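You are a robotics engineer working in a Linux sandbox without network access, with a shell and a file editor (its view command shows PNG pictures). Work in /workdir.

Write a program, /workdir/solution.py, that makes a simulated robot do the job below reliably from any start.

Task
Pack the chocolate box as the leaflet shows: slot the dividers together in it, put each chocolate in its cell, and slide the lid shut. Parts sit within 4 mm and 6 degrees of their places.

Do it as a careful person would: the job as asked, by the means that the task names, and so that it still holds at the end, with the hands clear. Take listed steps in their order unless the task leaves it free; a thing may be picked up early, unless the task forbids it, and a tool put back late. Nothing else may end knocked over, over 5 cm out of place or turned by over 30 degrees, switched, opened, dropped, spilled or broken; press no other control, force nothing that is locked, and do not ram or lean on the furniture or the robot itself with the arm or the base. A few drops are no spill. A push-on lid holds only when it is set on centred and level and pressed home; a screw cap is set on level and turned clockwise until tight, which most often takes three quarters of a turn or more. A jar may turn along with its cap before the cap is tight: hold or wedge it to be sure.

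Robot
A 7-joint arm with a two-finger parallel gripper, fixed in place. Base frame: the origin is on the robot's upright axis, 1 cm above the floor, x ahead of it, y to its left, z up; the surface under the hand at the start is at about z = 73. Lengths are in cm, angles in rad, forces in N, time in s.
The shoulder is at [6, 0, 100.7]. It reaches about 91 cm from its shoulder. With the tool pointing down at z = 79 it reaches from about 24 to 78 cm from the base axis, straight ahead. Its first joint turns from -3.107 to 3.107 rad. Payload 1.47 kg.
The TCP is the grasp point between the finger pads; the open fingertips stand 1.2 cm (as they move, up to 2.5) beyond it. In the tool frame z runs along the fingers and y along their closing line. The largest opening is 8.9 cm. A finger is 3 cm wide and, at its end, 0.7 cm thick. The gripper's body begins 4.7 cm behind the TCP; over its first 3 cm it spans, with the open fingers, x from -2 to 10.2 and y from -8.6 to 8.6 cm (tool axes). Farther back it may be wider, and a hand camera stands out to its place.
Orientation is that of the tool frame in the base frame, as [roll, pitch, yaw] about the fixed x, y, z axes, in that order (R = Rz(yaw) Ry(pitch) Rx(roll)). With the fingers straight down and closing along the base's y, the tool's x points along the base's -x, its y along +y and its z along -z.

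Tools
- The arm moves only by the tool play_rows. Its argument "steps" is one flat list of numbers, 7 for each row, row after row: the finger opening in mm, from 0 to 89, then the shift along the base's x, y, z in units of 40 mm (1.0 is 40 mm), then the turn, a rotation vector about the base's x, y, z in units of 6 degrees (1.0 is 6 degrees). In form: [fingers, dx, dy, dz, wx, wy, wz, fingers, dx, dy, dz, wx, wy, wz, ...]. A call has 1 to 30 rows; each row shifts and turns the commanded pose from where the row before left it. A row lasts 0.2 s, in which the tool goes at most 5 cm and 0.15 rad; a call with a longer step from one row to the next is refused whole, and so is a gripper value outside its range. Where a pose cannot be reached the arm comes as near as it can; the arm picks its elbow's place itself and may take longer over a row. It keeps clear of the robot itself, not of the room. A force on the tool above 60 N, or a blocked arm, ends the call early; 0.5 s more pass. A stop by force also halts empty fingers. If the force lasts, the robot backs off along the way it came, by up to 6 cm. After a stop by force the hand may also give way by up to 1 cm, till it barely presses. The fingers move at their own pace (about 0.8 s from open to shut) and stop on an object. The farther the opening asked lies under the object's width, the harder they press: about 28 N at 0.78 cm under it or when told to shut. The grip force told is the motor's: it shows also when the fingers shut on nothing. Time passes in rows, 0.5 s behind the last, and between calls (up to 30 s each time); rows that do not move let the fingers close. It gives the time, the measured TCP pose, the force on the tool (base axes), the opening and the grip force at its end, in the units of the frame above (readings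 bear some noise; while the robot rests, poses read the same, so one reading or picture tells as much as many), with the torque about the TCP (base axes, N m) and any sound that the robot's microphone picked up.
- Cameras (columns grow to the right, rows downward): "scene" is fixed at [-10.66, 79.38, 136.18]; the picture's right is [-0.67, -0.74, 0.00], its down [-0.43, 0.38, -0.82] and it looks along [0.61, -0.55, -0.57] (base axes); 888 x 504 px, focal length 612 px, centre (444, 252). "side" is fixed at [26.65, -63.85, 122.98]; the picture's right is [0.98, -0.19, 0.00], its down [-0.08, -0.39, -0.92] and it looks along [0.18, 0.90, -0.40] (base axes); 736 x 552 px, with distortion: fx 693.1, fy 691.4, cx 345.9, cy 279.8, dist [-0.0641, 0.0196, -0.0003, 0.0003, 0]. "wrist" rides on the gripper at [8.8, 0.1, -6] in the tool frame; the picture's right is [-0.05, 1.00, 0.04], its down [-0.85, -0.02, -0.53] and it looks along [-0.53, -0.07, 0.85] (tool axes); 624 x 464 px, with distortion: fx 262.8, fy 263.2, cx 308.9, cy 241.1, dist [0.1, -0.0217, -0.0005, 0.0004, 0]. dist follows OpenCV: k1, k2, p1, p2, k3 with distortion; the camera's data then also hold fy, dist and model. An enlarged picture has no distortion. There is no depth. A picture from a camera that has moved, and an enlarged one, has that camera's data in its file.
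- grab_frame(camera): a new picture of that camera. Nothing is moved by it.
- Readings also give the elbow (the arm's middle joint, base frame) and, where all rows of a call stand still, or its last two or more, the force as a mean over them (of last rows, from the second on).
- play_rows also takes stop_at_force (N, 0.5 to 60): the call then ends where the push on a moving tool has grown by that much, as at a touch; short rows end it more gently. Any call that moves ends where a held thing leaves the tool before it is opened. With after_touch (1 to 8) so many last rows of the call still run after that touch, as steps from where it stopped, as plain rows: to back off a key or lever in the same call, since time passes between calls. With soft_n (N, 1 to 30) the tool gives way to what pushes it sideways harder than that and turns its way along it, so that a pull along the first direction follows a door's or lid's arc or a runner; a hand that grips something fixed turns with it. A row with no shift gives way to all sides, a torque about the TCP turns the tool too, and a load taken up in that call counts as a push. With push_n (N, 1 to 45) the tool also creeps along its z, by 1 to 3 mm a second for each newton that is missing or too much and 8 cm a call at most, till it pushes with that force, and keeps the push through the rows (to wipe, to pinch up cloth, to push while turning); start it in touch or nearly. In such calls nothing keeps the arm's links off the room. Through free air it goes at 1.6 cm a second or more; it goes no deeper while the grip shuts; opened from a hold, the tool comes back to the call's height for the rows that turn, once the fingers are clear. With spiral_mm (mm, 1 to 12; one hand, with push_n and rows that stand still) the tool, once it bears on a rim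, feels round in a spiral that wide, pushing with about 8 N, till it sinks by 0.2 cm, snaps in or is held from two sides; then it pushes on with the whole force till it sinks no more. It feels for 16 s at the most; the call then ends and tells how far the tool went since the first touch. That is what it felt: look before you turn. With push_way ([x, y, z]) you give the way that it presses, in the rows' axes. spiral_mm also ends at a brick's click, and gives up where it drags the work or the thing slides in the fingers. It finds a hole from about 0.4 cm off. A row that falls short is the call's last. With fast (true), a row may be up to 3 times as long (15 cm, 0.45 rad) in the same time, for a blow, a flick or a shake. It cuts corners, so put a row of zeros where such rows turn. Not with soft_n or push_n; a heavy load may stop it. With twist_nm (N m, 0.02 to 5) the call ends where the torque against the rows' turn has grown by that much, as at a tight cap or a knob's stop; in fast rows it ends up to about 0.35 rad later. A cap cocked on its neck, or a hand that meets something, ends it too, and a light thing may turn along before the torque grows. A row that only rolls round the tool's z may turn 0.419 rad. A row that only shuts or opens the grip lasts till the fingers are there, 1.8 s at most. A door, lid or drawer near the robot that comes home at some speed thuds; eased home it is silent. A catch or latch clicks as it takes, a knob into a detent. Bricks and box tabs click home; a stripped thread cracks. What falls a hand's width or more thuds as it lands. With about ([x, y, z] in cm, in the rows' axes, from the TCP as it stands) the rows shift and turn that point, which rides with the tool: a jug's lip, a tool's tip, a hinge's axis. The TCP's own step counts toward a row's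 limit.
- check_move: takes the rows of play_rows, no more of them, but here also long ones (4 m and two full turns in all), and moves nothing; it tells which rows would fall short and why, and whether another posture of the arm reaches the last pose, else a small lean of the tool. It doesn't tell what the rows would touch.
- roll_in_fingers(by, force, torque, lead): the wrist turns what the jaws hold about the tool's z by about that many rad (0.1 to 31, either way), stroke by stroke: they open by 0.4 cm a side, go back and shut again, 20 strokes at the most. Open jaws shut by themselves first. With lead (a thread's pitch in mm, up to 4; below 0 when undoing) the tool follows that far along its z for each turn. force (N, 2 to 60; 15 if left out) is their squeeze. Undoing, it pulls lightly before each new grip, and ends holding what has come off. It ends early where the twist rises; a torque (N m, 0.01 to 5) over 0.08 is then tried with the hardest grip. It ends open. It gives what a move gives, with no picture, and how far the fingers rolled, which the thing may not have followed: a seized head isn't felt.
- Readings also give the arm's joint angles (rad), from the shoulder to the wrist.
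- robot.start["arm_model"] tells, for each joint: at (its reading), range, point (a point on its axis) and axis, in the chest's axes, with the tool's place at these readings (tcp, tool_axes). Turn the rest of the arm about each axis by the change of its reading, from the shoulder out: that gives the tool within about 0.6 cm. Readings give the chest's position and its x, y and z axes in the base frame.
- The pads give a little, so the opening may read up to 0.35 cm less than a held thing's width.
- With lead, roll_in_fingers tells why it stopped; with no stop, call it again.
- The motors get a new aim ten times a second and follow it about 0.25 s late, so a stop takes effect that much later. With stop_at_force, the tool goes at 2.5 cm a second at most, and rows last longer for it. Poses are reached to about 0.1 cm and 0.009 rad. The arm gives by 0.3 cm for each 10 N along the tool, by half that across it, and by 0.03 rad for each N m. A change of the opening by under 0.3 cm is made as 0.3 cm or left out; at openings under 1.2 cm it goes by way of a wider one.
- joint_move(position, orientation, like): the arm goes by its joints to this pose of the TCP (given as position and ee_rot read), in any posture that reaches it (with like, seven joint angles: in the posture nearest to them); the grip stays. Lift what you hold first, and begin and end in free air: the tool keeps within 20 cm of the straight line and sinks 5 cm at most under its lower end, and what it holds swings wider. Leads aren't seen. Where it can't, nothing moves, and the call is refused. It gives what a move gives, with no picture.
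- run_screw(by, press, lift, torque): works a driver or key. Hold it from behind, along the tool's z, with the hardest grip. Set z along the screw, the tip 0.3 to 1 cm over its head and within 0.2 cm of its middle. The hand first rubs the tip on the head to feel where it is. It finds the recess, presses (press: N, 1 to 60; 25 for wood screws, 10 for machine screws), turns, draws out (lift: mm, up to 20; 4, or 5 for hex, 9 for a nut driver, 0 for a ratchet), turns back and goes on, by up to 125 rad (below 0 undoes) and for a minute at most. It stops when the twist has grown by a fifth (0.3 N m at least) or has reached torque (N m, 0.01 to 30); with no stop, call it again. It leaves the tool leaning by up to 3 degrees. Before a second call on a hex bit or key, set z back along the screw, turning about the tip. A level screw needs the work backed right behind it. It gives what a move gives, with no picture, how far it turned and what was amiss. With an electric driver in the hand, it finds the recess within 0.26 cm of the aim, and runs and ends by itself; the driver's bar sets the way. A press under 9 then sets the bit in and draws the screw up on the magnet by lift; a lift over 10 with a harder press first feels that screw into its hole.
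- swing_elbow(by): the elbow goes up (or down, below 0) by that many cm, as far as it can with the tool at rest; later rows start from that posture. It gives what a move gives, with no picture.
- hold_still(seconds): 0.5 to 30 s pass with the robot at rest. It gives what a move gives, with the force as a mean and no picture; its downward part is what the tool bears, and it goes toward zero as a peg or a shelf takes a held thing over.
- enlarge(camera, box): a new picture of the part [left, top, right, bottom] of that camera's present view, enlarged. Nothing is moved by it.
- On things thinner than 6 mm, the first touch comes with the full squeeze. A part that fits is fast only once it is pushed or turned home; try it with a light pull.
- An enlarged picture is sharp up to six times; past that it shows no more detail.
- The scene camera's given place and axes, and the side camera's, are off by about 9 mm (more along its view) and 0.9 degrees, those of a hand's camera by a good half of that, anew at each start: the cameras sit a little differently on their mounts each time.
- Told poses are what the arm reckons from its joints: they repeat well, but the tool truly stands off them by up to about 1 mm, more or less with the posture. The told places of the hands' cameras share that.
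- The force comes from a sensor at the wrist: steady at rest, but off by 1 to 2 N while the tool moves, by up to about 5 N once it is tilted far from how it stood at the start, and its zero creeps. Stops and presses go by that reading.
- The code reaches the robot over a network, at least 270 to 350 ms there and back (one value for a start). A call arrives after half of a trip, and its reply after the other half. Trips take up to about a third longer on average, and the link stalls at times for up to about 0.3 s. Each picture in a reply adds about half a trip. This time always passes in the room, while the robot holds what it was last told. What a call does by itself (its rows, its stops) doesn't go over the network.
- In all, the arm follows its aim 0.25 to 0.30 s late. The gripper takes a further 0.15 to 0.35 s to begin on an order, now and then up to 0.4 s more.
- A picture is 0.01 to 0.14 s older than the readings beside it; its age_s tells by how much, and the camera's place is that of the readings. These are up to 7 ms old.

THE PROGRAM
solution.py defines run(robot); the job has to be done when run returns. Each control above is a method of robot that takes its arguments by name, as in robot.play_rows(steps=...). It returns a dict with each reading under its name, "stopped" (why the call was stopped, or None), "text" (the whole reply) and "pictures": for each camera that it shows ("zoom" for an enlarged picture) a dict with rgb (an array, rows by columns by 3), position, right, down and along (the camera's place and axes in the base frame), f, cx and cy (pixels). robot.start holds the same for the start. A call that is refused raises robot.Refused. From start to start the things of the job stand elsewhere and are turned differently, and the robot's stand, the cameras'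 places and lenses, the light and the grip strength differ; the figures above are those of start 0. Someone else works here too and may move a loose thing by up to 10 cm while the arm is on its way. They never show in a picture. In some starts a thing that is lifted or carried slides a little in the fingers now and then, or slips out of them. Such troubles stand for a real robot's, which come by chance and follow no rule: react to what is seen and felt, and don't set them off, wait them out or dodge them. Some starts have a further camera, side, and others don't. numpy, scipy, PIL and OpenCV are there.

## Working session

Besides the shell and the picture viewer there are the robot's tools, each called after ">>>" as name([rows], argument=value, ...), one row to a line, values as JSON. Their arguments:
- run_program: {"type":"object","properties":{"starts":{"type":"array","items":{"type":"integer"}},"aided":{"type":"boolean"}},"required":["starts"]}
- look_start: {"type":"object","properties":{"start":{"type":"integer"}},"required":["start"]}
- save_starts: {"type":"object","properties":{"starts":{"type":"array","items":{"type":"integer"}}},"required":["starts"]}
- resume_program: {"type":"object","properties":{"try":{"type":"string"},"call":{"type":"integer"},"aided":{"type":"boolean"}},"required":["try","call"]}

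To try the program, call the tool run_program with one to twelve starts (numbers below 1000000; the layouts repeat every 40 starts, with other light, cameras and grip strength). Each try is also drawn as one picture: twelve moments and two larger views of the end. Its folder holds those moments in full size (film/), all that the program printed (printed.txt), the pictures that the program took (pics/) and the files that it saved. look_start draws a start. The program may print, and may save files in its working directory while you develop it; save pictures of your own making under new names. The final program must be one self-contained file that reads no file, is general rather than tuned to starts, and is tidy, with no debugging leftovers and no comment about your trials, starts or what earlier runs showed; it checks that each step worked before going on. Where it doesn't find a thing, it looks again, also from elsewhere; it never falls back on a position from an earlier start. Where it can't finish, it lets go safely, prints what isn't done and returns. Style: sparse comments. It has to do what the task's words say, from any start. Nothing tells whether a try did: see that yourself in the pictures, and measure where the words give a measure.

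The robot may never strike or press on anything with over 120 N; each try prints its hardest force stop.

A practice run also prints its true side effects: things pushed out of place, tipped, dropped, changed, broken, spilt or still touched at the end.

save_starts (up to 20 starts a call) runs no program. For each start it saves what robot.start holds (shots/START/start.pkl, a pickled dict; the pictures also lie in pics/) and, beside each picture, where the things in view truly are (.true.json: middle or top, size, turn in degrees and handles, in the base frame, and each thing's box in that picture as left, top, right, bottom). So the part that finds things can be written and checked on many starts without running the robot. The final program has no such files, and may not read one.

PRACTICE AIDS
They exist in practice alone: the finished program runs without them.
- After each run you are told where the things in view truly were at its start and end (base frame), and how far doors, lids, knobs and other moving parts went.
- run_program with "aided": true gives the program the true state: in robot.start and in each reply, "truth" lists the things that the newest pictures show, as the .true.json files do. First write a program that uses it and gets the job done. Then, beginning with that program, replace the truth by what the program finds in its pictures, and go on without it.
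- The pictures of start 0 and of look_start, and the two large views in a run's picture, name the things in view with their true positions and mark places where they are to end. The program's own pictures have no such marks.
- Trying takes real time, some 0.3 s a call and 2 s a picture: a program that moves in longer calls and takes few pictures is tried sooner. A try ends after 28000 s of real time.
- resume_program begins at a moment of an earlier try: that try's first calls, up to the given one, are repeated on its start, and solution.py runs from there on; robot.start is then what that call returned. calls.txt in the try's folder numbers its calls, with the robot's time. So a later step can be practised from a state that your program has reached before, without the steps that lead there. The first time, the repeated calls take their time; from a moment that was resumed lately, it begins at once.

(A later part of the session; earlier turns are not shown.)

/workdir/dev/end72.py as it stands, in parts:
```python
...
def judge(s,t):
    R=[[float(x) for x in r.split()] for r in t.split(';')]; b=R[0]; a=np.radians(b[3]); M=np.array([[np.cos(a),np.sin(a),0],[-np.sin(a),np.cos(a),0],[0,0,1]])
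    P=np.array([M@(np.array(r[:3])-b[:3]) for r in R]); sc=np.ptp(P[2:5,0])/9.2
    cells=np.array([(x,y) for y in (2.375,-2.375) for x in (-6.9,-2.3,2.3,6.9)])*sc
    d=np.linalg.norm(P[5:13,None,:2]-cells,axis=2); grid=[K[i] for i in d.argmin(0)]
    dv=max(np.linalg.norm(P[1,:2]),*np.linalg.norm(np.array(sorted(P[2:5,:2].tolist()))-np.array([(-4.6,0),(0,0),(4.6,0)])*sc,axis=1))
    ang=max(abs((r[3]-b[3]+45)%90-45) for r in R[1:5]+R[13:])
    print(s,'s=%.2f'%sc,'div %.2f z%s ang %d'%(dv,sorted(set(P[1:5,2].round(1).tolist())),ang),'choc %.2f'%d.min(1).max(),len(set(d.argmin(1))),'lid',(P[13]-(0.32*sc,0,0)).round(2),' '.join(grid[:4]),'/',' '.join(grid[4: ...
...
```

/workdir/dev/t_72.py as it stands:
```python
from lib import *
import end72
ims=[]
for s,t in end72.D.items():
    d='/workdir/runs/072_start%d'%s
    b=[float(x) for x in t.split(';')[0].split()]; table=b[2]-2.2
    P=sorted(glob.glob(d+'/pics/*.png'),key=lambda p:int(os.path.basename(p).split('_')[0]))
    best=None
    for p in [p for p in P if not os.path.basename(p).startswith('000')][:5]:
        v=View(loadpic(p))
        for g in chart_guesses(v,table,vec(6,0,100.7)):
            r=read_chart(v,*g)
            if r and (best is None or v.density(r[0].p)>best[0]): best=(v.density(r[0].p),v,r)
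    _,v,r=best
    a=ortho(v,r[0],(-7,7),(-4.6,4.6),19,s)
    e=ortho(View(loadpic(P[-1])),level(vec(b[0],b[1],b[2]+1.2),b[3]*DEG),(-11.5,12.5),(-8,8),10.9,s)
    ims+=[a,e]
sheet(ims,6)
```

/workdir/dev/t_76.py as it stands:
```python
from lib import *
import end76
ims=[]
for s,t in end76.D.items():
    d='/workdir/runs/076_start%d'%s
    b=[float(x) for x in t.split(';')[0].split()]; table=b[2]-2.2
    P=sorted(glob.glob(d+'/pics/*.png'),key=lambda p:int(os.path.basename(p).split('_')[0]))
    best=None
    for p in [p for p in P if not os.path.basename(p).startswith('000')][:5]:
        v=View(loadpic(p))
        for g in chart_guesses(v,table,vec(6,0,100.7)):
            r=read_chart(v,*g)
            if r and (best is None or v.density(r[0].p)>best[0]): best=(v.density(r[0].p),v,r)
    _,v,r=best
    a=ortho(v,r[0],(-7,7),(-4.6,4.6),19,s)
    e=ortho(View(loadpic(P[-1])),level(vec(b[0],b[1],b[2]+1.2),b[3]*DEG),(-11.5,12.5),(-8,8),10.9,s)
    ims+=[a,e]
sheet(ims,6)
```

>>> run_program(starts=[170,171,172,173,174,175,176,177,178,179,180,181])

```text
start 170: the program ran to its end; ended at 880 s after 458 calls; force stops 0; side effects: none; picture: runs/076_start170/film.png
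truly, at the start (base frame, cm): chocolate box middle [43.0, 45.2, 75.5], turned -83.0 degrees; long divider middle [16.7, 62.7, 74.6], turned 65.0 degrees; short divider middle [23.7, 60.6, 75.2], turned -86.0 degrees; short divider middle [27.5, 60.9, 75.2], turned -86.0 degrees; short divider middle [29.7, 61.7, 75.2], turned -87.0 degrees; dark chocolate truffle middle [47.6, 17.1, 75.1], turned 53.0 degrees; gold foil praline middle [57.1, 11.9, 75.3], turned -87.0 degrees; white chocolate praline middle [52.2, 13.6, 74.9], turned -174.0 degrees; red foil praline middle [62.0, 7.4, 75.0], turned 82.0 degrees; white chocolate praline middle [53.8, 19.0, 74.9], turned -136.0 degrees; red foil praline middle [64.8, 12.5, 75.0], turned -79.0 degrees; dark chocolate truffle middle [48.9, 22.4, 75.1], turned -119.0 degrees; gold foil praline middle [59.5, 16.6, 75.3], turned -23.0 degrees; sliding lid middle [69.5, 35.8, 75.4], turned -53.0 degrees; chocolate platter middle [55.4, 16.7, 73.5], turned -32.0 degrees; lid rest middle [69.8, 31.9, 73.8], turned -65.0 degrees
truly, at the end (base frame, cm): chocolate box middle [42.9, 46.0, 75.5], turned -84.0 degrees; long divider middle [42.9, 46.0, 75.1], turned 96.0 degrees; short divider middle [43.4, 41.5, 75.1], turned -174.0 degrees; short divider middle [42.8, 46.0, 75.1], turned -174.0 degrees; short divider middle [42.4, 50.5, 75.1], turned -174.0 degrees; dark chocolate truffle middle [44.3, 53.0, 75.0], turned 83.0 degrees; gold foil praline middle [45.0, 48.4, 75.1], turned -112.0 degrees; white chocolate praline middle [45.6, 44.0, 74.7], turned -166.0 degrees; red foil praline middle [40.3, 47.9, 74.8], turned 86.0 degrees; white chocolate praline middle [39.9, 52.4, 74.7], turned 179.0 degrees; red foil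 praline middle [46.0, 39.5, 74.8], turned 44.0 degrees; dark chocolate truffle middle [40.9, 43.5, 75.0], turned -130.0 degrees; gold foil praline middle [41.3, 39.0, 75.1], turned 22.0 degrees; sliding lid middle [42.9, 45.6, 77.9], turned -84.0 degrees; divider block middle [25.6, 60.7, 74.0], turned 4.0 degrees; chocolate platter middle [55.4, 16.7, 73.5], turned -32.0 degrees
Chocolate 4 (dark): the part slipped out of the fingers.
The box is packed and its lid is shut.

start 171: the program ran to its end; ended at 843 s after 442 calls; force stops 0; side effects: none; picture: runs/076_start171/film.png
truly, at the start (base frame, cm): chocolate box middle [51.6, 42.6, 75.8], turned 84.0 degrees; long divider middle [31.5, 61.6, 75.5], turned 17.0 degrees; short divider middle [35.7, 59.5, 75.5], turned -166.0 degrees; short divider middle [34.1, 56.7, 75.5], turned -160.0 degrees; short divider middle [34.3, 54.5, 75.5], turned -154.0 degrees; dark chocolate truffle middle [62.7, 4.0, 75.4], turned -128.0 degrees; gold foil praline middle [68.9, 8.6, 75.5], turned 134.0 degrees; white chocolate praline middle [57.4, 15.5, 75.1], turned -69.0 degrees; red foil praline middle [54.0, 17.9, 75.2], turned 32.0 degrees; white chocolate praline middle [58.7, 9.7, 75.1], turned 34.0 degrees; red foil praline middle [60.0, 19.2, 75.2], turned -155.0 degrees; dark chocolate truffle middle [56.8, 23.7, 75.4], turned -129.0 degrees; gold foil praline middle [63.5, 14.1, 75.5], turned -86.0 degrees; sliding lid middle [77.1, 19.2, 75.8], turned 137.0 degrees; divider block middle [33.5, 58.4, 74.3], turned -70.0 degrees
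truly, at the end (base frame, cm): chocolate box middle [53.0, 42.4, 75.8], turned 144.0 degrees; long divider middle [53.0, 42.4, 75.4], turned 144.0 degrees; short divider middle [49.4, 44.9, 75.4], turned -125.0 degrees; short divider middle [56.7, 39.8, 75.4], turned -126.0 degrees; short divider middle [53.0, 42.4, 75.4], turned -126.0 degrees; dark chocolate truffle middle [57.1, 36.7, 75.3], turned -31.0 degrees; gold foil praline middle [48.9, 48.1, 75.4], turned -147.0 degrees; white chocolate praline middle [59.7, 40.3, 75.0], turned -69.0 degrees; red foil praline middle [56.2, 43.0, 75.1], turned 96.0 degrees; white chocolate praline middle [49.8, 41.9, 75.0], turned 74.0 degrees; red foil praline middle [46.3, 44.4, 75.1], turned -167.0 degrees; dark chocolate truffle middle [52.6, 45.5, 75.3], turned -102.0 degrees; gold foil praline middle [53.5, 39.3, 75.4], turned -60.0 degrees; sliding lid middle [52.7, 42.6, 78.1], turned 144.0 degrees; divider block middle [33.5, 58.4, 74.3], turned -70.0 degrees; chocolate platter middle [60.5, 14.5, 73.8], turned -58.0 degrees
The box is packed and its lid is shut.

start 172: the program ran to its end; ended at 769 s after 400 calls; force stops 0; side effects: none; picture: runs/076_start172/film.png
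truly, at the start (base frame, cm): chocolate box middle [25.8, 52.6, 76.0], turned -154.0 degrees; long divider middle [3.8, 73.1, 75.7], turned 84.0 degrees; short divider middle [8.9, 70.7, 75.7], turned -90.0 degrees; short divider middle [10.9, 70.5, 75.7], turned -86.0 degrees; short divider middle [16.3, 70.7, 75.7], turned -90.0 degrees; dark chocolate truffle middle [38.8, 32.3, 75.6], turned 152.0 degrees; gold foil praline middle [33.7, 41.0, 75.7], turned -23.0 degrees; white chocolate praline middle [34.6, 35.3, 75.3], turned 32.0 degrees; red foil praline middle [40.8, 39.0, 75.4], turned -176.0 degrees; white chocolate praline middle [39.6, 26.7, 75.3], turned 139.0 degrees; red foil praline middle [44.8, 26.7, 75.4], turned -55.0 degrees; dark chocolate truffle middle [38.4, 43.7, 75.6], turned -70.0 degrees; gold foil praline middle [43.2, 31.6, 75.7], turned 31.0 degrees; sliding lid middle [56.3, 41.8, 75.8], turned -54.0 degrees; divider block middle [10.8, 70.7, 74.5], turned 0.0 degrees
truly, at the end (base frame, cm): chocolate box middle [26.7, 53.1, 76.0], turned -153.0 degrees; long divider middle [26.7, 53.1, 75.6], turned 27.0 degrees; short divider middle [30.6, 55.2, 75.6], turned -63.0 degrees; short divider middle [26.7, 53.1, 75.6], turned -63.0 degrees; short divider middle [22.7, 51.0, 75.6], turned -62.0 degrees; dark chocolate truffle middle [23.6, 54.1, 75.5], turned -133.0 degrees; gold foil praline middle [29.7, 52.1, 75.6], turned 40.0 degrees; white chocolate praline middle [25.8, 50.0, 75.2], turned 116.0 degrees; red foil praline middle [22.0, 48.1, 75.3], turned -136.0 degrees; white chocolate praline middle [31.6, 58.2, 75.2], turned 169.0 degrees; red foil praline middle [27.6, 56.2, 75.3], turned 44.0 degrees; dark chocolate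 truffle middle [33.6, 54.3, 75.5], turned 30.0 degrees; gold foil praline middle [19.8, 52.1, 75.6], turned -29.0 degrees; sliding lid middle [26.4, 52.9, 78.3], turned -153.0 degrees; chocolate platter middle [40.0, 33.9, 74.0], turned -60.0 degrees; divider block middle [10.8, 70.7, 74.5], turned 0.0 degrees
The box is packed and its lid is shut.

start 173: the program ran to its end; ended at 773 s after 419 calls; force stops 0; side effects: none; picture: runs/076_start173/film.png
truly, at the start (base frame, cm): chocolate box middle [39.0, 36.2, 76.8], turned -149.0 degrees; long divider middle [10.4, 65.2, 76.4], turned 79.0 degrees; short divider middle [16.9, 60.0, 76.4], turned -102.0 degrees; short divider middle [19.5, 62.1, 76.4], turned -95.0 degrees; short divider middle [24.2, 60.0, 76.4], turned -94.0 degrees; dark chocolate truffle middle [68.8, 19.4, 76.3], turned -6.0 degrees; gold foil praline middle [62.0, 20.3, 76.5], turned 13.0 degrees; white chocolate praline middle [50.7, 20.8, 76.1], turned -145.0 degrees; red foil praline middle [56.4, 29.5, 76.2], turned 153.0 degrees; white chocolate praline middle [65.9, 26.6, 76.1], turned -103.0 degrees; red foil praline middle [58.1, 22.8, 76.2], turned -152.0 degrees; dark chocolate truffle middle [49.8, 28.1, 76.3], turned -54.0 degrees; gold foil praline middle [62.1, 29.1, 76.5], turned -99.0 degrees; sliding lid middle [44.8, 11.3, 76.6], turned 149.0 degrees; lid rest middle [43.4, 11.6, 75.1], turned -42.0 degrees; chocolate platter middle [60.0, 25.0, 74.8], turned -5.0 degrees
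truly, at the end (base frame, cm): chocolate box middle [37.9, 36.5, 76.8], turned -169.0 degrees; long divider middle [37.9, 36.5, 76.3], turned 11.0 degrees; short divider middle [37.9, 36.5, 76.3], turned -79.0 degrees; short divider middle [42.4, 37.3, 76.3], turned -79.0 degrees; short divider middle [33.5, 35.6, 76.3], turned -79.0 degrees; dark chocolate truffle middle [45.0, 35.5, 76.2], turned 122.0 degrees; gold foil praline middle [40.7, 34.6, 76.4], turned -71.0 degrees; white chocolate praline middle [36.1, 33.8, 76.0], turned -85.0 degrees; red foil praline middle [31.6, 32.9, 76.1], turned 177.0 degrees; white chocolate praline middle [44.1, 40.1, 76.0], turned -81.0 degrees; red foil praline middle [39.7, 39.3, 76.1], turned -73.0 degrees; dark chocolate truffle middle [35.2, 38.3, 76.2], turned 22.0 degrees; gold foil praline middle [30.7, 37.5, 76.4], turned 45.0 degrees; sliding lid middle [37.6, 36.3, 79.1], turned -169.0 degrees; lid rest middle [43.5, 11.6, 75.1], turned -42.0 degrees; chocolate platter middle [60.0, 25.0, 74.8], turned -5.0 degrees
The box is packed and its lid is shut.

start 174: the program ran to its end; ended at 930 s after 494 calls; force stops 0; side effects: none; picture: runs/076_start174/film.png
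truly, at the start (base frame, cm): chocolate box middle [28.4, 43.4, 75.8], turned -91.0 degrees; long divider middle [12.2, 65.9, 75.5], turned 34.0 degrees; short divider middle [15.1, 61.6, 75.5], turned -145.0 degrees; short divider middle [17.1, 58.8, 75.5], turned -145.0 degrees; short divider middle [19.1, 55.9, 75.5], turned -145.0 degrees; dark chocolate truffle middle [51.1, 38.8, 75.4], turned -58.0 degrees; gold foil praline middle [64.3, 37.7, 75.6], turned 64.0 degrees; white chocolate praline middle [64.2, 42.1, 75.2], turned -60.0 degrees; red foil praline middle [69.7, 38.0, 75.3], turned -139.0 degrees; white chocolate praline middle [56.8, 45.1, 75.2], turned 116.0 degrees; red foil praline middle [67.1, 45.6, 75.3], turned -68.0 degrees; dark chocolate truffle middle [52.4, 46.2, 75.4], turned 169.0 degrees; gold foil praline middle [56.1, 37.9, 75.6], turned -144.0 degrees; sliding lid middle [42.6, 25.9, 75.8], turned 19.0 degrees; divider block middle [16.1, 60.2, 74.3], turned -55.0 degrees
truly, at the end (base frame, cm): chocolate box middle [28.0, 45.3, 75.8], turned -82.0 degrees; long divider middle [28.0, 45.3, 75.4], turned 98.0 degrees; short divider middle [28.5, 41.1, 75.4], turned -172.0 degrees; short divider middle [28.0, 45.3, 75.4], turned -172.0 degrees; short divider middle [27.4, 49.6, 75.4], turned -172.0 degrees; dark chocolate truffle middle [29.2, 51.9, 75.3], turned -53.0 degrees; gold foil praline middle [26.6, 38.7, 75.5], turned -155.0 degrees; white chocolate praline middle [24.9, 51.4, 75.1], turned 52.0 degrees; red foil praline middle [31.0, 39.4, 75.2], turned 152.0 degrees; white chocolate praline middle [30.4, 43.5, 75.1], turned 110.0 degrees; red foil praline middle [25.6, 47.2, 75.2], turned -91.0 degrees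; dark chocolate truffle middle [26.2, 43.1, 75.3], turned 131.0 degrees; gold foil praline middle [29.9, 47.7, 75.5], turned -168.0 degrees; sliding lid middle [28.0, 45.0, 78.0], turned -82.0 degrees; lid rest middle [45.1, 26.6, 74.3], turned -8.0 degrees; divider block middle [15.1, 61.8, 74.3], turned -51.0 degrees
Chocolate 4 (dark): the chocolate is not seen where it was.
The box is packed and its lid is shut.

start 175: the program ran to its end; ended at 790 s after 426 calls; force stops 0; side effects: none; picture: runs/076_start175/film.png
truly, at the start (base frame, cm): chocolate box middle [33.6, 43.7, 77.1], turned 29.0 degrees; long divider middle [7.1, 65.1, 76.8], turned 49.0 degrees; short divider middle [11.6, 61.6, 76.8], turned -140.0 degrees; short divider middle [14.0, 58.7, 76.8], turned -140.0 degrees; short divider middle [16.4, 55.9, 76.8], turned 40.0 degrees; dark chocolate truffle middle [46.7, 17.0, 76.7], turned -19.0 degrees; gold foil praline middle [46.7, 7.1, 76.8], turned 120.0 degrees; white chocolate praline middle [42.0, 14.8, 76.4], turned -155.0 degrees; red foil praline middle [50.0, 4.4, 76.5], turned -175.0 degrees; white chocolate praline middle [39.9, 20.3, 76.4], turned 165.0 degrees; red foil praline middle [54.4, 4.7, 76.5], turned -16.0 degrees; dark chocolate truffle middle [45.9, 21.4, 76.7], turned 79.0 degrees; gold foil praline middle [51.6, 14.2, 76.8], turned 133.0 degrees; sliding lid middle [50.5, 33.5, 77.0], turned -12.0 degrees; divider block middle [12.8, 60.1, 75.5], turned -50.0 degrees; lid rest middle [52.4, 33.6, 75.4], turned -61.0 degrees
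truly, at the end (base frame, cm): chocolate box middle [28.4, 46.6, 77.1], turned -29.0 degrees; long divider middle [28.5, 46.6, 76.7], turned -30.0 degrees; short divider middle [32.3, 44.4, 76.7], turned -120.0 degrees; short divider middle [28.5, 46.6, 76.7], turned -119.0 degrees; short divider middle [24.6, 48.8, 76.7], turned 61.0 degrees; dark chocolate truffle middle [23.8, 51.7, 76.6], turned 39.0 degrees; gold foil praline middle [33.3, 41.3, 76.7], turned 140.0 degrees; white chocolate praline middle [21.5, 47.9, 76.3], turned -155.0 degrees; red foil praline middle [25.4, 45.7, 76.4], turned -118.0 degrees; white chocolate praline middle [31.5, 47.6, 76.3], turned -164.0 degrees; red foil praline middle [35.5, 45.3, 76.4], turned 123.0 degrees; dark chocolate truffle middle [29.3, 43.4, 76.6], turned 109.0 degrees; gold foil praline middle [27.6, 49.7, 76.7], turned 176.0 degrees; sliding lid middle [28.8, 46.5, 79.4], turned -29.0 degrees; lid rest middle [52.4, 33.6, 75.4], turned -61.0 degrees; chocolate platter middle [47.3, 12.5, 75.1], turned -56.0 degrees
The box is packed and its lid is shut.

start 176: the program ran to its end; ended at 803 s after 413 calls; force stops 0; side effects: none; picture: runs/076_start176/film.png
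truly, at the start (base frame, cm): chocolate box middle [35.7, 37.2, 75.7], turned 19.0 degrees; long divider middle [19.4, 60.4, 75.4], turned 13.0 degrees; short divider middle [18.6, 58.7, 75.4], turned -165.0 degrees; short divider middle [19.5, 55.2, 75.4], turned -165.0 degrees; short divider middle [20.0, 49.8, 75.4], turned -173.0 degrees; dark chocolate truffle middle [52.9, 7.0, 75.3], turned -33.0 degrees; gold foil praline middle [46.8, 10.1, 75.5], turned -31.0 degrees; white chocolate praline middle [56.9, 2.0, 75.1], turned -92.0 degrees; red foil praline middle [44.0, 16.7, 75.2], turned 134.0 degrees; white chocolate praline middle [54.2, 10.9, 75.1], turned -165.0 degrees; red foil praline middle [61.9, 6.7, 75.2], turned 60.0 degrees; dark chocolate truffle middle [49.1, 18.4, 75.3], turned -166.0 degrees; gold foil praline middle [52.1, 14.5, 75.5], turned 42.0 degrees; sliding lid middle [69.3, 19.1, 75.4], turned -160.0 degrees; chocolate platter middle [51.9, 11.0, 73.8], turned -43.0 degrees; lid rest middle [69.2, 17.8, 74.1], turned -64.0 degrees
truly, at the end (base frame, cm): chocolate box middle [35.0, 37.9, 75.7], turned -20.0 degrees; long divider middle [35.0, 37.9, 75.3], turned -20.0 degrees; short divider middle [39.1, 36.3, 75.3], turned 70.0 degrees; short divider middle [35.0, 37.8, 75.3], turned 70.0 degrees; short divider middle [30.8, 39.4, 75.3], turned 70.0 degrees; dark chocolate truffle middle [36.3, 35.1, 75.2], turned -1.0 degrees; gold foil praline middle [33.7, 40.9, 75.3], turned 26.0 degrees; white chocolate praline middle [37.8, 39.4, 74.9], turned -23.0 degrees; red foil praline middle [42.0, 37.8, 75.0], turned 135.0 degrees; white chocolate praline middle [27.9, 38.0, 74.9], turned -154.0 degrees; red foil praline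 middle [32.2, 36.6, 75.0], turned 132.0 degrees; dark chocolate truffle middle [29.4, 42.4, 75.2], turned -65.0 degrees; gold foil praline middle [40.4, 33.4, 75.3], turned -6.0 degrees; sliding lid middle [35.3, 37.7, 78.0], turned -20.0 degrees; chocolate platter middle [51.9, 11.0, 73.8], turned -43.0 degrees; chocolate box leaflet middle [72.1, 46.2, 87.2], turned -48.0 degrees
The box is packed and its lid is shut.

start 177: the program ran to its end; ended at 787 s after 404 calls; force stops 0; side effects: none; picture: runs/076_start177/film.png
truly, at the start (base frame, cm): chocolate box middle [54.6, 20.7, 75.5], turned -142.0 degrees; long divider middle [39.4, 57.5, 75.1], turned 10.0 degrees; short divider middle [41.3, 52.6, 75.1], turned -179.0 degrees; short divider middle [41.4, 49.1, 75.1], turned -179.0 degrees; short divider middle [41.4, 45.6, 75.1], turned -179.0 degrees; dark chocolate truffle middle [66.8, -9.1, 75.1], turned -87.0 degrees; gold foil praline middle [69.2, -1.2, 75.2], turned -65.0 degrees; white chocolate praline middle [70.1, -13.6, 74.9], turned -101.0 degrees; red foil praline middle [65.6, 3.5, 75.0], turned 29.0 degrees; white chocolate praline middle [61.4, 0.9, 74.9], turned 83.0 degrees; red foil praline middle [63.5, -14.6, 75.0], turned -143.0 degrees; dark chocolate truffle middle [61.2, -9.5, 75.1], turned -41.0 degrees; gold foil praline middle [62.6, -4.0, 75.2], turned -174.0 degrees; sliding lid middle [49.5, -6.7, 75.1], turned -168.0 degrees; lid rest middle [49.1, -4.9, 73.9], turned 102.0 degrees; chocolate platter middle [65.5, -4.8, 73.6], turned 101.0 degrees
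truly, at the end (base frame, cm): chocolate box middle [55.0, 21.1, 75.5], turned -122.0 degrees; long divider middle [55.0, 21.2, 75.0], turned 58.0 degrees; short divider middle [57.2, 24.7, 75.0], turned 148.0 degrees; short divider middle [52.7, 17.5, 75.0], turned 147.0 degrees; short divider middle [54.9, 21.1, 75.0], turned 148.0 degrees; dark chocolate truffle middle [52.2, 20.7, 74.9], turned -105.0 degrees; gold foil praline middle [57.8, 21.5, 75.1], turned -107.0 degrees; white chocolate praline middle [55.7, 18.1, 74.7], turned -110.0 degrees; red foil praline middle [54.3, 24.1, 74.8], turned 4.0 degrees; white chocolate praline middle [56.5, 27.6, 74.7], turned 2.0 degrees; red foil praline middle [53.2, 14.7, 74.8], turned -26.0 degrees; dark chocolate truffle middle [60.3, 25.3, 74.9], turned -20.0 degrees; gold foil praline middle [49.7, 16.8, 75.1], turned -176.0 degrees; sliding lid middle [54.8, 20.8, 77.6], turned -122.0 degrees; lid rest middle [49.1, -4.9, 73.9], turned 102.0 degrees; chocolate platter middle [65.5, -4.8, 73.6], turned 101.0 degrees
The box is packed and its lid is shut.

start 178: the program ran to its end; ended at 870 s after 435 calls; force stops 0; side effects: none; picture: runs/076_start178/film.png
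truly, at the start (base frame, cm): chocolate box middle [38.6, 44.5, 75.4], turned 113.0 degrees; long divider middle [13.7, 53.7, 75.1], turned 37.0 degrees; short divider middle [13.6, 52.5, 75.1], turned -139.0 degrees; short divider middle [15.2, 49.7, 75.1], turned -135.0 degrees; short divider middle [17.6, 47.6, 75.1], turned -142.0 degrees; dark chocolate truffle middle [43.4, 4.0, 75.0], turned 96.0 degrees; gold foil praline middle [49.0, 3.9, 75.2], turned 78.0 degrees; white chocolate praline middle [38.8, 13.1, 74.8], turned 37.0 degrees; red foil praline middle [33.4, 18.0, 74.9], turned -176.0 degrees; white chocolate praline middle [39.9, 21.9, 74.8], turned 27.0 degrees; red foil praline middle [41.7, 18.2, 74.9], turned 116.0 degrees; dark chocolate truffle middle [41.1, 8.9, 75.0], turned -28.0 degrees; gold foil praline middle [45.1, 11.2, 75.2], turned -22.0 degrees; sliding lid middle [57.7, 28.0, 75.0], turned -57.0 degrees; chocolate platter middle [41.7, 12.5, 73.5], turned -66.0 degrees
truly, at the end (base frame, cm): chocolate box middle [39.8, 43.5, 75.4], turned 143.0 degrees; long divider middle [39.8, 43.5, 75.0], turned 143.0 degrees; short divider middle [39.8, 43.5, 75.0], turned -126.0 degrees; short divider middle [36.4, 46.1, 75.0], turned -127.0 degrees; short divider middle [43.2, 40.9, 75.0], turned -127.0 degrees; dark chocolate truffle middle [43.6, 38.0, 74.9], turned -165.0 degrees; gold foil praline middle [40.2, 40.3, 75.1], turned 128.0 degrees; white chocolate praline middle [46.4, 41.4, 74.7], turned 31.0 degrees; red foil praline middle [42.8, 44.0, 74.8], turned -157.0 degrees; white chocolate praline middle [36.8, 43.1, 74.7], turned 53.0 degrees; red foil praline middle [33.4, 45.6, 74.8], turned 141.0 degrees;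 dark chocolate truffle middle [39.5, 46.5, 74.9], turned 48.0 degrees; gold foil praline middle [35.9, 49.1, 75.1], turned 46.0 degrees; sliding lid middle [39.5, 43.7, 77.6], turned 143.0 degrees; divider block middle [15.0, 49.8, 73.9], turned -49.0 degrees; chocolate box leaflet middle [52.9, 68.2, 87.6], turned -42.0 degrees
The box is packed and its lid is shut.

start 179: the program ran to its end; ended at 774 s after 407 calls; force stops 0; side effects: none; picture: runs/076_start179/film.png
truly, at the start (base frame, cm): chocolate box middle [25.7, 38.3, 76.7], turned 179.0 degrees; long divider middle [3.2, 58.9, 76.3], turned 52.0 degrees; short divider middle [4.1, 56.6, 76.3], turned -130.0 degrees; short divider middle [8.9, 54.4, 76.3], turned -134.0 degrees; short divider middle [9.7, 52.0, 76.3], turned -130.0 degrees; dark chocolate truffle middle [55.6, 19.5, 76.3], turned -20.0 degrees; gold foil praline middle [52.1, 16.7, 76.4], turned -89.0 degrees; white chocolate praline middle [42.8, 25.0, 76.0], turned -17.0 degrees; red foil praline middle [46.7, 20.5, 76.1], turned -105.0 degrees; white chocolate praline middle [50.0, 28.4, 76.0], turned 0.0 degrees; red foil praline middle [51.3, 22.9, 76.1], turned 175.0 degrees; dark chocolate truffle middle [41.4, 32.4, 76.3], turned 11.0 degrees; gold foil praline middle [46.2, 35.6, 76.4], turned -140.0 degrees; sliding lid middle [60.6, 42.2, 76.6], turned -29.0 degrees; divider block middle [5.5, 55.4, 75.2], turned -40.0 degrees
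truly, at the end (base frame, cm): chocolate box middle [21.3, 43.6, 76.7], turned 179.0 degrees; long divider middle [21.2, 43.6, 76.3], turned 179.0 degrees; short divider middle [16.9, 43.7, 76.3], turned -91.0 degrees; short divider middle [25.6, 43.6, 76.3], turned -91.0 degrees; short divider middle [21.3, 43.6, 76.3], turned -91.0 degrees; dark chocolate truffle middle [19.1, 45.8, 76.2], turned 51.0 degrees; gold foil praline middle [14.7, 45.9, 76.3], turned 24.0 degrees; white chocolate praline middle [27.8, 45.8, 75.9], turned -1.0 degrees; red foil praline middle [23.4, 45.9, 76.0], turned -48.0 degrees; white chocolate praline middle [19.0, 41.5, 75.9], turned 56.0 degrees; red foil praline middle [14.7, 41.6, 76.0], turned -173.0 degrees; dark chocolate truffle middle [27.5, 41.4, 76.2], turned 95.0 degrees; gold foil praline middle [23.3, 41.2, 76.3], turned -91.0 degrees; sliding lid middle [20.9, 43.7, 78.9], turned 179.0 degrees; divider block middle [5.5, 55.5, 75.2], turned -39.0 degrees; chocolate box leaflet middle [37.8, 70.4, 88.3], turned -30.0 degrees
The box is packed and its lid is shut.

start 180: the program ran to its end; ended at 1054 s after 542 calls; force stops 0; side effects: none; picture: runs/076_start180/film.png
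truly, at the start (base frame, cm): chocolate box middle [42.2, 43.8, 76.8], turned -69.0 degrees; long divider middle [28.7, 71.3, 76.5], turned 10.0 degrees; short divider middle [29.0, 65.6, 76.5], turned -163.0 degrees; short divider middle [30.1, 62.0, 76.5], turned -163.0 degrees; short divider middle [31.2, 58.4, 76.5], turned 17.0 degrees; dark chocolate truffle middle [52.0, 28.0, 76.4], turned -108.0 degrees; gold foil praline middle [62.5, 28.7, 76.6], turned 167.0 degrees; white chocolate praline middle [57.1, 26.2, 76.2], turned 132.0 degrees; red foil praline middle [66.2, 13.2, 76.3], turned 33.0 degrees; white chocolate praline middle [60.9, 21.1, 76.2], turned -44.0 degrees; red foil praline middle [68.8, 20.5, 76.3], turned -136.0 degrees; dark chocolate truffle middle [56.9, 30.9, 76.4], turned 170.0 degrees; gold foil praline middle [64.0, 24.2, 76.6], turned 99.0 degrees; sliding lid middle [81.2, 36.4, 76.7], turned 0.0 degrees
truly, at the end (base frame, cm): chocolate box middle [40.0, 49.2, 76.8], turned -69.0 degrees; long divider middle [40.0, 49.2, 76.4], turned 111.0 degrees; short divider middle [38.3, 53.4, 76.4], turned -159.0 degrees; short divider middle [41.6, 45.0, 76.4], turned -159.0 degrees; short divider middle [40.0, 49.2, 76.4], turned 21.0 degrees; dark chocolate truffle middle [39.7, 56.4, 76.3], turned -79.0 degrees; gold foil praline middle [41.4, 52.1, 76.4], turned 115.0 degrees; white chocolate praline middle [35.5, 54.6, 76.0], turned 85.0 degrees; red foil praline middle [44.7, 43.6, 76.1], turned 173.0 degrees; white chocolate praline middle [43.0, 47.8, 76.0], turned -38.0 degrees; red foil praline middle [37.2, 50.4, 76.1], turned -127.0 degrees; dark chocolate truffle middle [38.7, 46.3, 76.3], turned -162.0 degrees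; gold foil praline middle [40.3, 42.1, 76.4], turned 142.0 degrees; sliding lid middle [40.1, 48.9, 79.1], turned -69.0 degrees; lid rest middle [83.1, 36.8, 75.1], turned -69.0 degrees; chocolate platter middle [61.3, 23.4, 74.8], turned -43.0 degrees
Chocolate 6 (dark): the chocolate is not seen where it was.
The lid: the box is no longer where it was.
The lid: the box is no longer where it was.
The box is packed and its lid is shut.

start 181: the program ran to its end; ended at 767 s after 418 calls; force stops 0; side effects: none; picture: runs/076_start181/film.png
truly, at the start (base frame, cm): chocolate box middle [26.5, 44.7, 76.4], turned 34.0 degrees; long divider middle [7.8, 70.0, 76.1], turned 53.0 degrees; short divider middle [8.3, 69.3, 76.1], turned -123.0 degrees; short divider middle [10.7, 67.4, 76.1], turned -125.0 degrees; short divider middle [15.3, 63.7, 76.1], turned 56.0 degrees; dark chocolate truffle middle [53.5, 24.3, 76.0], turned 52.0 degrees; gold foil praline middle [48.8, 22.8, 76.2], turned -76.0 degrees; white chocolate praline middle [44.0, 24.6, 75.8], turned -76.0 degrees; red foil praline middle [52.4, 15.6, 75.9], turned -48.0 degrees; white chocolate praline middle [50.0, 30.9, 75.8], turned -43.0 degrees; red foil praline middle [56.1, 21.1, 75.9], turned -67.0 degrees; dark chocolate truffle middle [44.5, 35.9, 76.0], turned 79.0 degrees; gold foil praline middle [41.5, 31.8, 76.2], turned -4.0 degrees; sliding lid middle [60.9, 34.4, 76.4], turned 6.0 degrees; divider block middle [10.8, 66.8, 74.9], turned -34.0 degrees
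truly, at the end (base frame, cm): chocolate box middle [25.7, 45.1, 76.4], turned -16.0 degrees; long divider middle [25.7, 45.1, 76.0], turned -16.0 degrees; short divider middle [21.4, 46.3, 76.0], turned -106.0 degrees; short divider middle [25.7, 45.0, 76.0], turned -106.0 degrees; short divider middle [30.0, 43.8, 76.0], turned 74.0 degrees; dark chocolate truffle middle [27.1, 42.2, 75.9], turned 146.0 degrees; gold foil praline middle [24.2, 47.9, 76.0], turned -40.0 degrees; white chocolate praline middle [28.5, 46.8, 75.6], turned -38.0 degrees; red foil praline middle [32.7, 45.4, 75.7], turned -49.0 degrees; white chocolate praline middle [18.6, 44.7, 75.6], turned -41.0 degrees; red foil praline middle [23.0, 43.6, 75.7], turned -27.0 degrees; dark chocolate truffle middle [19.9, 49.1, 75.9], turned 161.0 degrees; gold foil praline middle [31.5, 41.0, 76.0], turned 73.0 degrees; sliding lid middle [26.0, 45.0, 78.7], turned -16.0 degrees; chocolate platter middle [49.2, 26.2, 74.5], turned -48.0 degrees; chocolate box leaflet middle [52.4, 64.6, 86.6], turned -45.0 degrees
The box is packed and its lid is shut.
```

```bash
cd /workdir/dev && export OMP_NUM_THREADS=1 OPENBLAS_NUM_THREADS=1 && cmp ../solution.py final_v4.py && echo same && cat > end76.py <<'E'
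from end72 import judge
D={
170:"42.9 46 75.5 -84;42.9 46 75.1 96;43.4 41.5 75.1 -174;42.8 46 75.1 -174;42.4 50.5 75.1 -174;44.3 53 75;45 48.4 75.1;45.6 44 74.7;40.3 47.9 74.8;39.9 52.4 74.7;46 39.5 74.8;40.9 43.5 75;41.3 39 75.1;42.9 45.6 77.9 -84",
171:"53 42.4 75.8 144;53 42.4 75.4 144;49.4 44.9 75.4 -125;56.7 39.8 75.4 -126;53 42.4 75.4 -126;57.1 36.7 75.3;48.9 48.1 75.4;59.7 40.3 75;56.2 43 75.1;49.8 41.9 75;46.3 44.4 75.1;52.6 45.5 75.3;53.5 39.3 75.4;52.7 42.6 78.1 144",
172:"26.7 53.1 76 -153;26.7 53.1 75.6 27;30.6 55.2 75.6 -63;26.7 53.1 75.6 -63;22.7 51 75.6 -62;23.6 54.1 75.5;29.7 52.1 75.6;25.8 50 75.2;22 48.1 75.3;31.6 58.2 75.2;27.6 56.2 75.3;33.6 54.3 75.5;19.8 52.1 75.6;26.4 52.9 78.3 -153",
173:"37.9 36.5 76.8 -169;37.9 36.5 76.3 11;37.9 36.5 76.3 -79;42.4 37.3 76.3 -79;33.5 35.6 76.3 -79;45 35.5 76.2;40.7 34.6 76.4;36.1 33.8 76;31.6 32.9 76.1;44.1 40.1 76;39.7 39.3 76.1;35.2 38.3 76.2;30.7 37.5 76.4;37.6 36.3 79.1 -169",
174:"28 45.3 75.8 -82;28 45.3 75.4 98;28.5 41.1 75.4 -172;28 45.3 75.4 -172;27.4 49.6 75.4 -172;29.2 51.9 75.3;26.6 38.7 75.5;24.9 51.4 75.1;31 39.4 75.2;30.4 43.5 75.1;25.6 47.2 75.2;26.2 43.1 75.3;29.9 47.7 75.5;28 45 78 -82",
175:"28.4 46.6 77.1 -29;28.5 46.6 76.7 -30;32.3 44.4 76.7 -120;28.5 46.6 76.7 -119;24.6 48.8 76.7 61;23.8 51.7 76.6;33.3 41.3 76.7;21.5 47.9 76.3;25.4 45.7 76.4;31.5 47.6 76.3;35.5 45.3 76.4;29.3 43.4 76.6;27.6 49.7 76.7;28.8 46.5 79.4 -29",
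176:"35 37.9 75.7 -20;35 37.9 75.3 -20;39.1 36.3 75.3 70;35 37.8 75.3 70;30.8 39.4 75.3 70;36.3 35.1 75.2;33.7 40.9 75.3;37.8 39.4 74.9;42 37.8 75;27.9 38 74.9;32.2 36.6 75;29.4 42.4 75.2;40.4 33.4 75.3;35.3 37.7 78 -20",
177:"55 21.1 75.5 -122;55 21.2 75 58;57.2 24.7 75 148;52.7 17.5 75 147;54.9 21.1 75 148;52.2 20.7 74.9;57.8 21.5 75.1;55.7 18.1 74.7;54.3 24.1 74.8;56.5 27.6 74.7;53.2 14.7 74.8;60.3 25.3 74.9;49.7 16.8 75.1;54.8 20.8 77.6 -122",
178:"39.8 43.5 75.4 143;39.8 43.5 75 143;39.8 43.5 75 -126;36.4 46.1 75 -127;43.2 40.9 75 -127;43.6 38 74.9;40.2 40.3 75.1;46.4 41.4 74.7;42.8 44 74.8;36.8 43.1 74.7;33.4 45.6 74.8;39.5 46.5 74.9;35.9 49.1 75.1;39.5 43.7 77.6 143",
179:"21.3 43.6 76.7 179;21.2 43.6 76.3 179;16.9 43.7 76.3 -91;25.6 43.6 76.3 -91;21.3 43.6 76.3 -91;19.1 45.8 76.2;14.7 45.9 76.3;27.8 45.8 75.9;23.4 45.9 76;19 41.5 75.9;14.7 41.6 76;27.5 41.4 76.2;23.3 41.2 76.3;20.9 43.7 78.9 179",
180:"40 49.2 76.8 -69;40 49.2 76.4 111;38.3 53.4 76.4 -159;41.6 45 76.4 -159;40 49.2 76.4 21;39.7 56.4 76.3;41.4 52.1 76.4;35.5 54.6 76;44.7 43.6 76.1;43 47.8 76;37.2 50.4 76.1;38.7 46.3 76.3;40.3 42.1 76.4;40.1 48.9 79.1 -69",
181:"25.7 45.1 76.4 -16;25.7 45.1 76 -16;21.4 46.3 76 -106;25.7 45 76 -106;30 43.8 76 74;27.1 42.2 75.9;24.2 47.9 76;28.5 46.8 75.6;32.7 45.4 75.7;18.6 44.7 75.6;23 43.6 75.7;19.9 49.1 75.9;31.5 41 76;26 45 78.7 -16",
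}
if __name__=='__main__':
    for s,t in D.items(): judge(s,t)
E
python end76.py && sed 's/end72/end76/g; s/072_/076_/' t_72.py > t_76.py && python t_76.py
```

```text
same
170 s=0.98 div 0.10 z[-0.4] ang 0 choc 0.21 8 lid [ 0.08 -0.04  2.4 ] dark gold white red / white red dark gold
171 s=0.97 div 0.12 z[-0.4] ang 1 choc 0.10 8 lid [0.05 0.01 2.3 ] dark gold white red / white red dark gold
172 s=0.97 div 0.11 z[-0.4] ang 1 choc 0.25 8 lid [0.05 0.04 2.3 ] dark gold white red / white red dark gold
173 s=0.98 div 0.08 z[-0.5] ang 0 choc 0.14 8 lid [0.02 0.14 2.3 ] dark gold white red / white red dark gold
174 s=0.93 div 0.11 z[-0.4] ang 0 choc 0.25 8 lid [-0.   -0.04  2.2 ] dark gold white red / white red dark gold
175 s=0.96 div 0.10 z[-0.4] ang 1 choc 0.21 8 lid [0.09 0.11 2.3 ] dark gold white red / white red dark gold
176 s=0.96 div 0.11 z[-0.4] ang 0 choc 0.16 8 lid [ 0.04 -0.09  2.3 ] dark gold white red / white red dark gold
177 s=0.92 div 0.10 z[-0.5] ang 1 choc 0.33 8 lid [ 0.07 -0.01  2.1 ] dark gold white red / white red dark gold
178 s=0.93 div 0.03 z[-0.4] ang 1 choc 0.15 8 lid [0.06 0.02 2.2 ] dark gold white red / white red dark gold
179 s=0.95 div 0.10 z[-0.4] ang 0 choc 0.33 8 lid [ 0.1  -0.09  2.2 ] dark gold white red / white red dark gold
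180 s=0.98 div 0.08 z[-0.4] ang 0 choc 0.20 8 lid [ 0.   -0.01  2.3 ] dark gold white red / white red dark gold
181 s=0.97 div 0.10 z[-0.4] ang 0 choc 0.14 8 lid [ 0.   -0.01  2.3 ] dark gold white red / white red dark gold
```

View /workdir/viz/m.png

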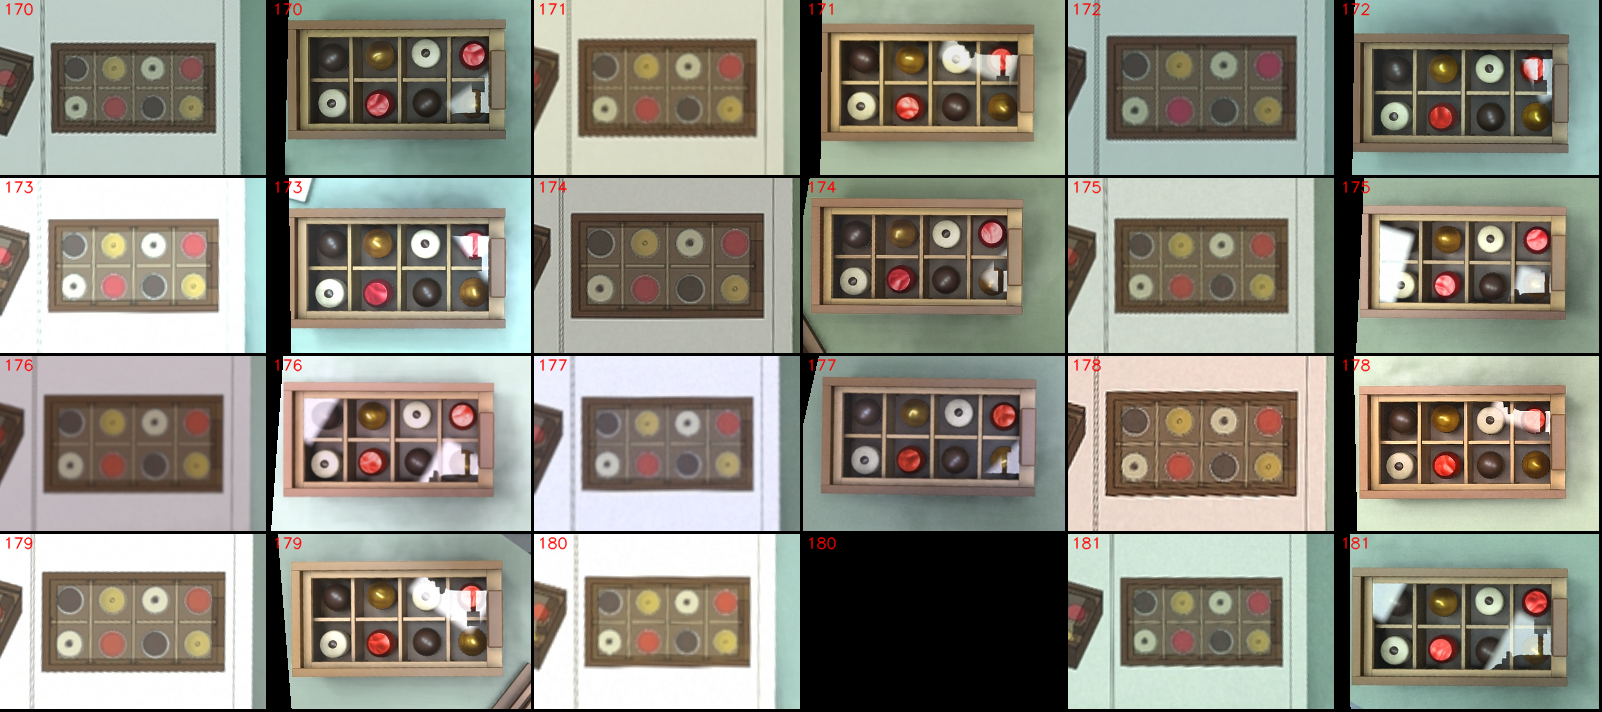

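View /workdir/runs/076_start180/film.png

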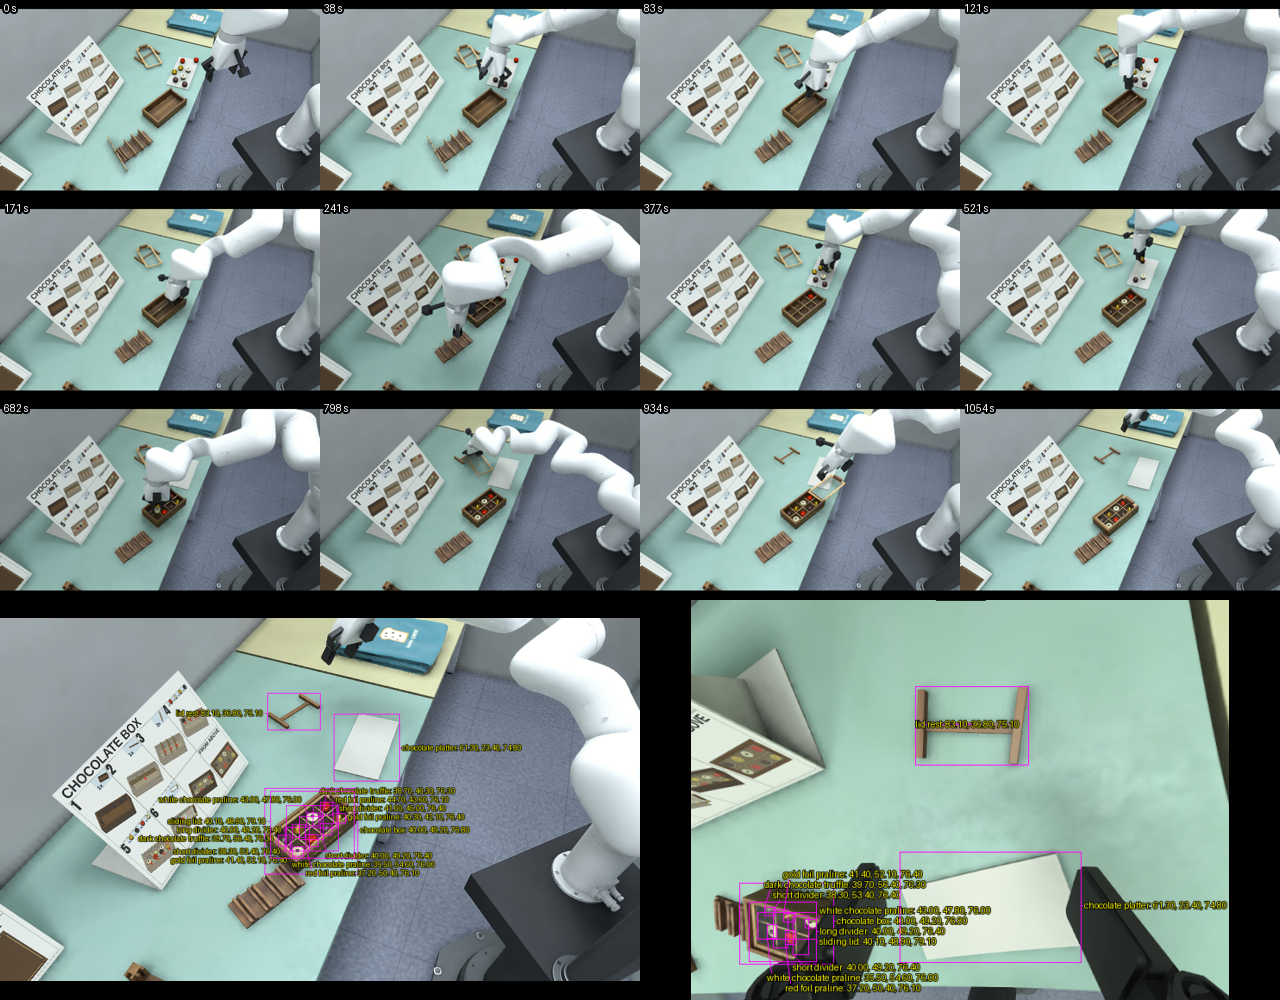

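```bash
cd /workdir && awk '$4!="play_rows" && $4!="hold_still" {printf "%s:%s:%s ", $1,$2,$4}' runs/076_start180/calls.txt | fold -w 220; echo; ls runs/076_start180 runs/076_start180/film; grep -n "#" solution.py | cut -c1-150
```

```text
2:5.4:grab_frame 4:9.0:grab_frame 6:12.6:grab_frame 8:18.1:enlarge 10:24.5:enlarge 12:28.1:enlarge 14:31.5:enlarge 16:34.9:enlarge 18:38.7:enlarge 26:56.5:enlarge 28:59.7:enlarge 30:62.5:enlarge 32:71.1:enlarge 38:85.0:g
rab_frame 39:85.5:enlarge 40:86.1:enlarge 43:89.6:grab_frame 44:90.1:enlarge 45:90.8:enlarge 63:121.2:enlarge 65:125.8:enlarge 67:129.7:enlarge 69:135.3:enlarge 77:149.8:grab_frame 78:150.4:enlarge 79:151.0:enlarge 98:18
1.3:enlarge 100:185.0:enlarge 102:188.2:enlarge 104:193.8:enlarge 111:206.3:grab_frame 112:206.9:enlarge 113:207.5:enlarge 130:234.7:enlarge 132:238.4:enlarge 134:241.6:enlarge 136:247.0:enlarge 143:260.1:grab_frame 144:
260.6:enlarge 145:261.2:enlarge 163:289.8:enlarge 165:293.9:enlarge 167:297.1:enlarge 169:303.4:enlarge 175:318.6:grab_frame 182:332.9:enlarge 198:359.4:enlarge 200:363.1:enlarge 202:366.3:enlarge 204:373.0:enlarge 210:3
85.5:grab_frame 217:396.7:enlarge 232:421.5:enlarge 234:424.8:enlarge 236:428.0:enlarge 238:435.4:enlarge 244:448.7:grab_frame 253:463.1:enlarge 255:466.1:enlarge 257:469.4:enlarge 259:475.7:enlarge 265:488.3:grab_frame 
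272:498.9:enlarge 274:502.2:enlarge 276:505.4:enlarge 278:512.8:swing_elbow 279:513.1:enlarge 285:525.1:grab_frame 293:537.7:enlarge 295:541.3:enlarge 297:544.5:enlarge 299:550.9:enlarge 302:556.0:enlarge 304:560.6:enlar
ge 306:563.8:enlarge 308:570.8:enlarge 310:576.9:enlarge 312:583.6:enlarge 319:597.0:grab_frame 332:617.5:enlarge 334:621.1:enlarge 336:624.3:enlarge 338:630.5:enlarge 343:641.7:grab_frame 352:656.2:enlarge 354:659.6:enl
arge 356:663.0:enlarge 358:669.0:enlarge 364:682.2:swing_elbow 365:682.5:grab_frame 372:695.3:enlarge 374:701.0:enlarge 376:704.2:enlarge 378:708.9:enlarge 380:712.1:enlarge 386:731.7:enlarge 388:735.3:enlarge 390:738.5:
enlarge 392:743.6:grab_frame 398:759.9:swing_elbow 399:760.2:grab_frame 407:779.3:enlarge 409:783.1:enlarge 411:786.3:enlarge 413:791.6:grab_frame 419:807.8:swing_elbow 420:808.1:grab_frame 429:828.4:enlarge 431:832.3:en
large 433:835.5:enlarge 435:840.3:grab_frame 441:856.8:swing_elbow 442:857.0:grab_frame 445:863.2:enlarge 446:863.8:enlarge 449:867.4:enlarge 450:868.0:enlarge 462:884.7:enlarge 463:885.3:enlarge 466:889.9:enlarge 476:90
4.1:enlarge 479:908.3:enlarge 482:912.5:enlarge 490:927.8:enlarge 492:931.1:enlarge 494:934.6:enlarge 496:937.7:enlarge 498:942.0:swing_elbow 499:942.3:enlarge 501:946.9:grab_frame 506:954.2:enlarge 507:954.8:enlarge 510
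:959.1:enlarge 513:963.4:enlarge 520:973.5:enlarge 524:980.4:enlarge 538:1046.5:enlarge 540:1050.5:enlarge 542:1053.7:enlarge 
runs/076_start180:
calls.txt
film
film.png
pics
printed.txt
solution.py

runs/076_start180/film:
00_0s.png
01_38s.png
02_83s.png
03_121s.png
04_171s.png
05_241s.png
06_377s.png
07_521s.png
08_682s.png
09_798s.png
10_934s.png
11_1054s.png
20:# ---------------------------------------------------------------- geometry
148:# ---------------------------------------------------------------- the arm
370:# ---------------------------------------------------------------- pictures
660:# ---------------------------------------------------------------- the kit
661:# Sizes are those of a kit at scale 1. The box's x points to its open end, the lid's to its handle.
691:# ---------------------------------------------------------------- the leaflet
692:# Its frame lies in the middle of the chart, the picture of the packed box from above.
752:# ---------------------------------------------------------------- finding the box and the lid
837:# ---------------------------------------------------------------- finding dividers
838:# A divider's frame lies in the middle of its top edge, with x along it and z up.
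956:# A face's frame lies in its middle, with z out of the divider and y towards the top edge.
1007:# ---------------------------------------------------------------- finding chocolates
1008:# A chocolate's frame lies in the middle of its foot. Profiles list radius and height.
1155:# ---------------------------------------------------------------- the bench
1388:# ---------------------------------------------------------------- the steps
1748:        self.step.awkward = bool(options)  # until the grip has held
2111:ENTRY = 1.3  # how deep the first stroke takes the lid's tip
2257:            self.hidden = not close  # if the arm hides it again, touch alone has to do
```

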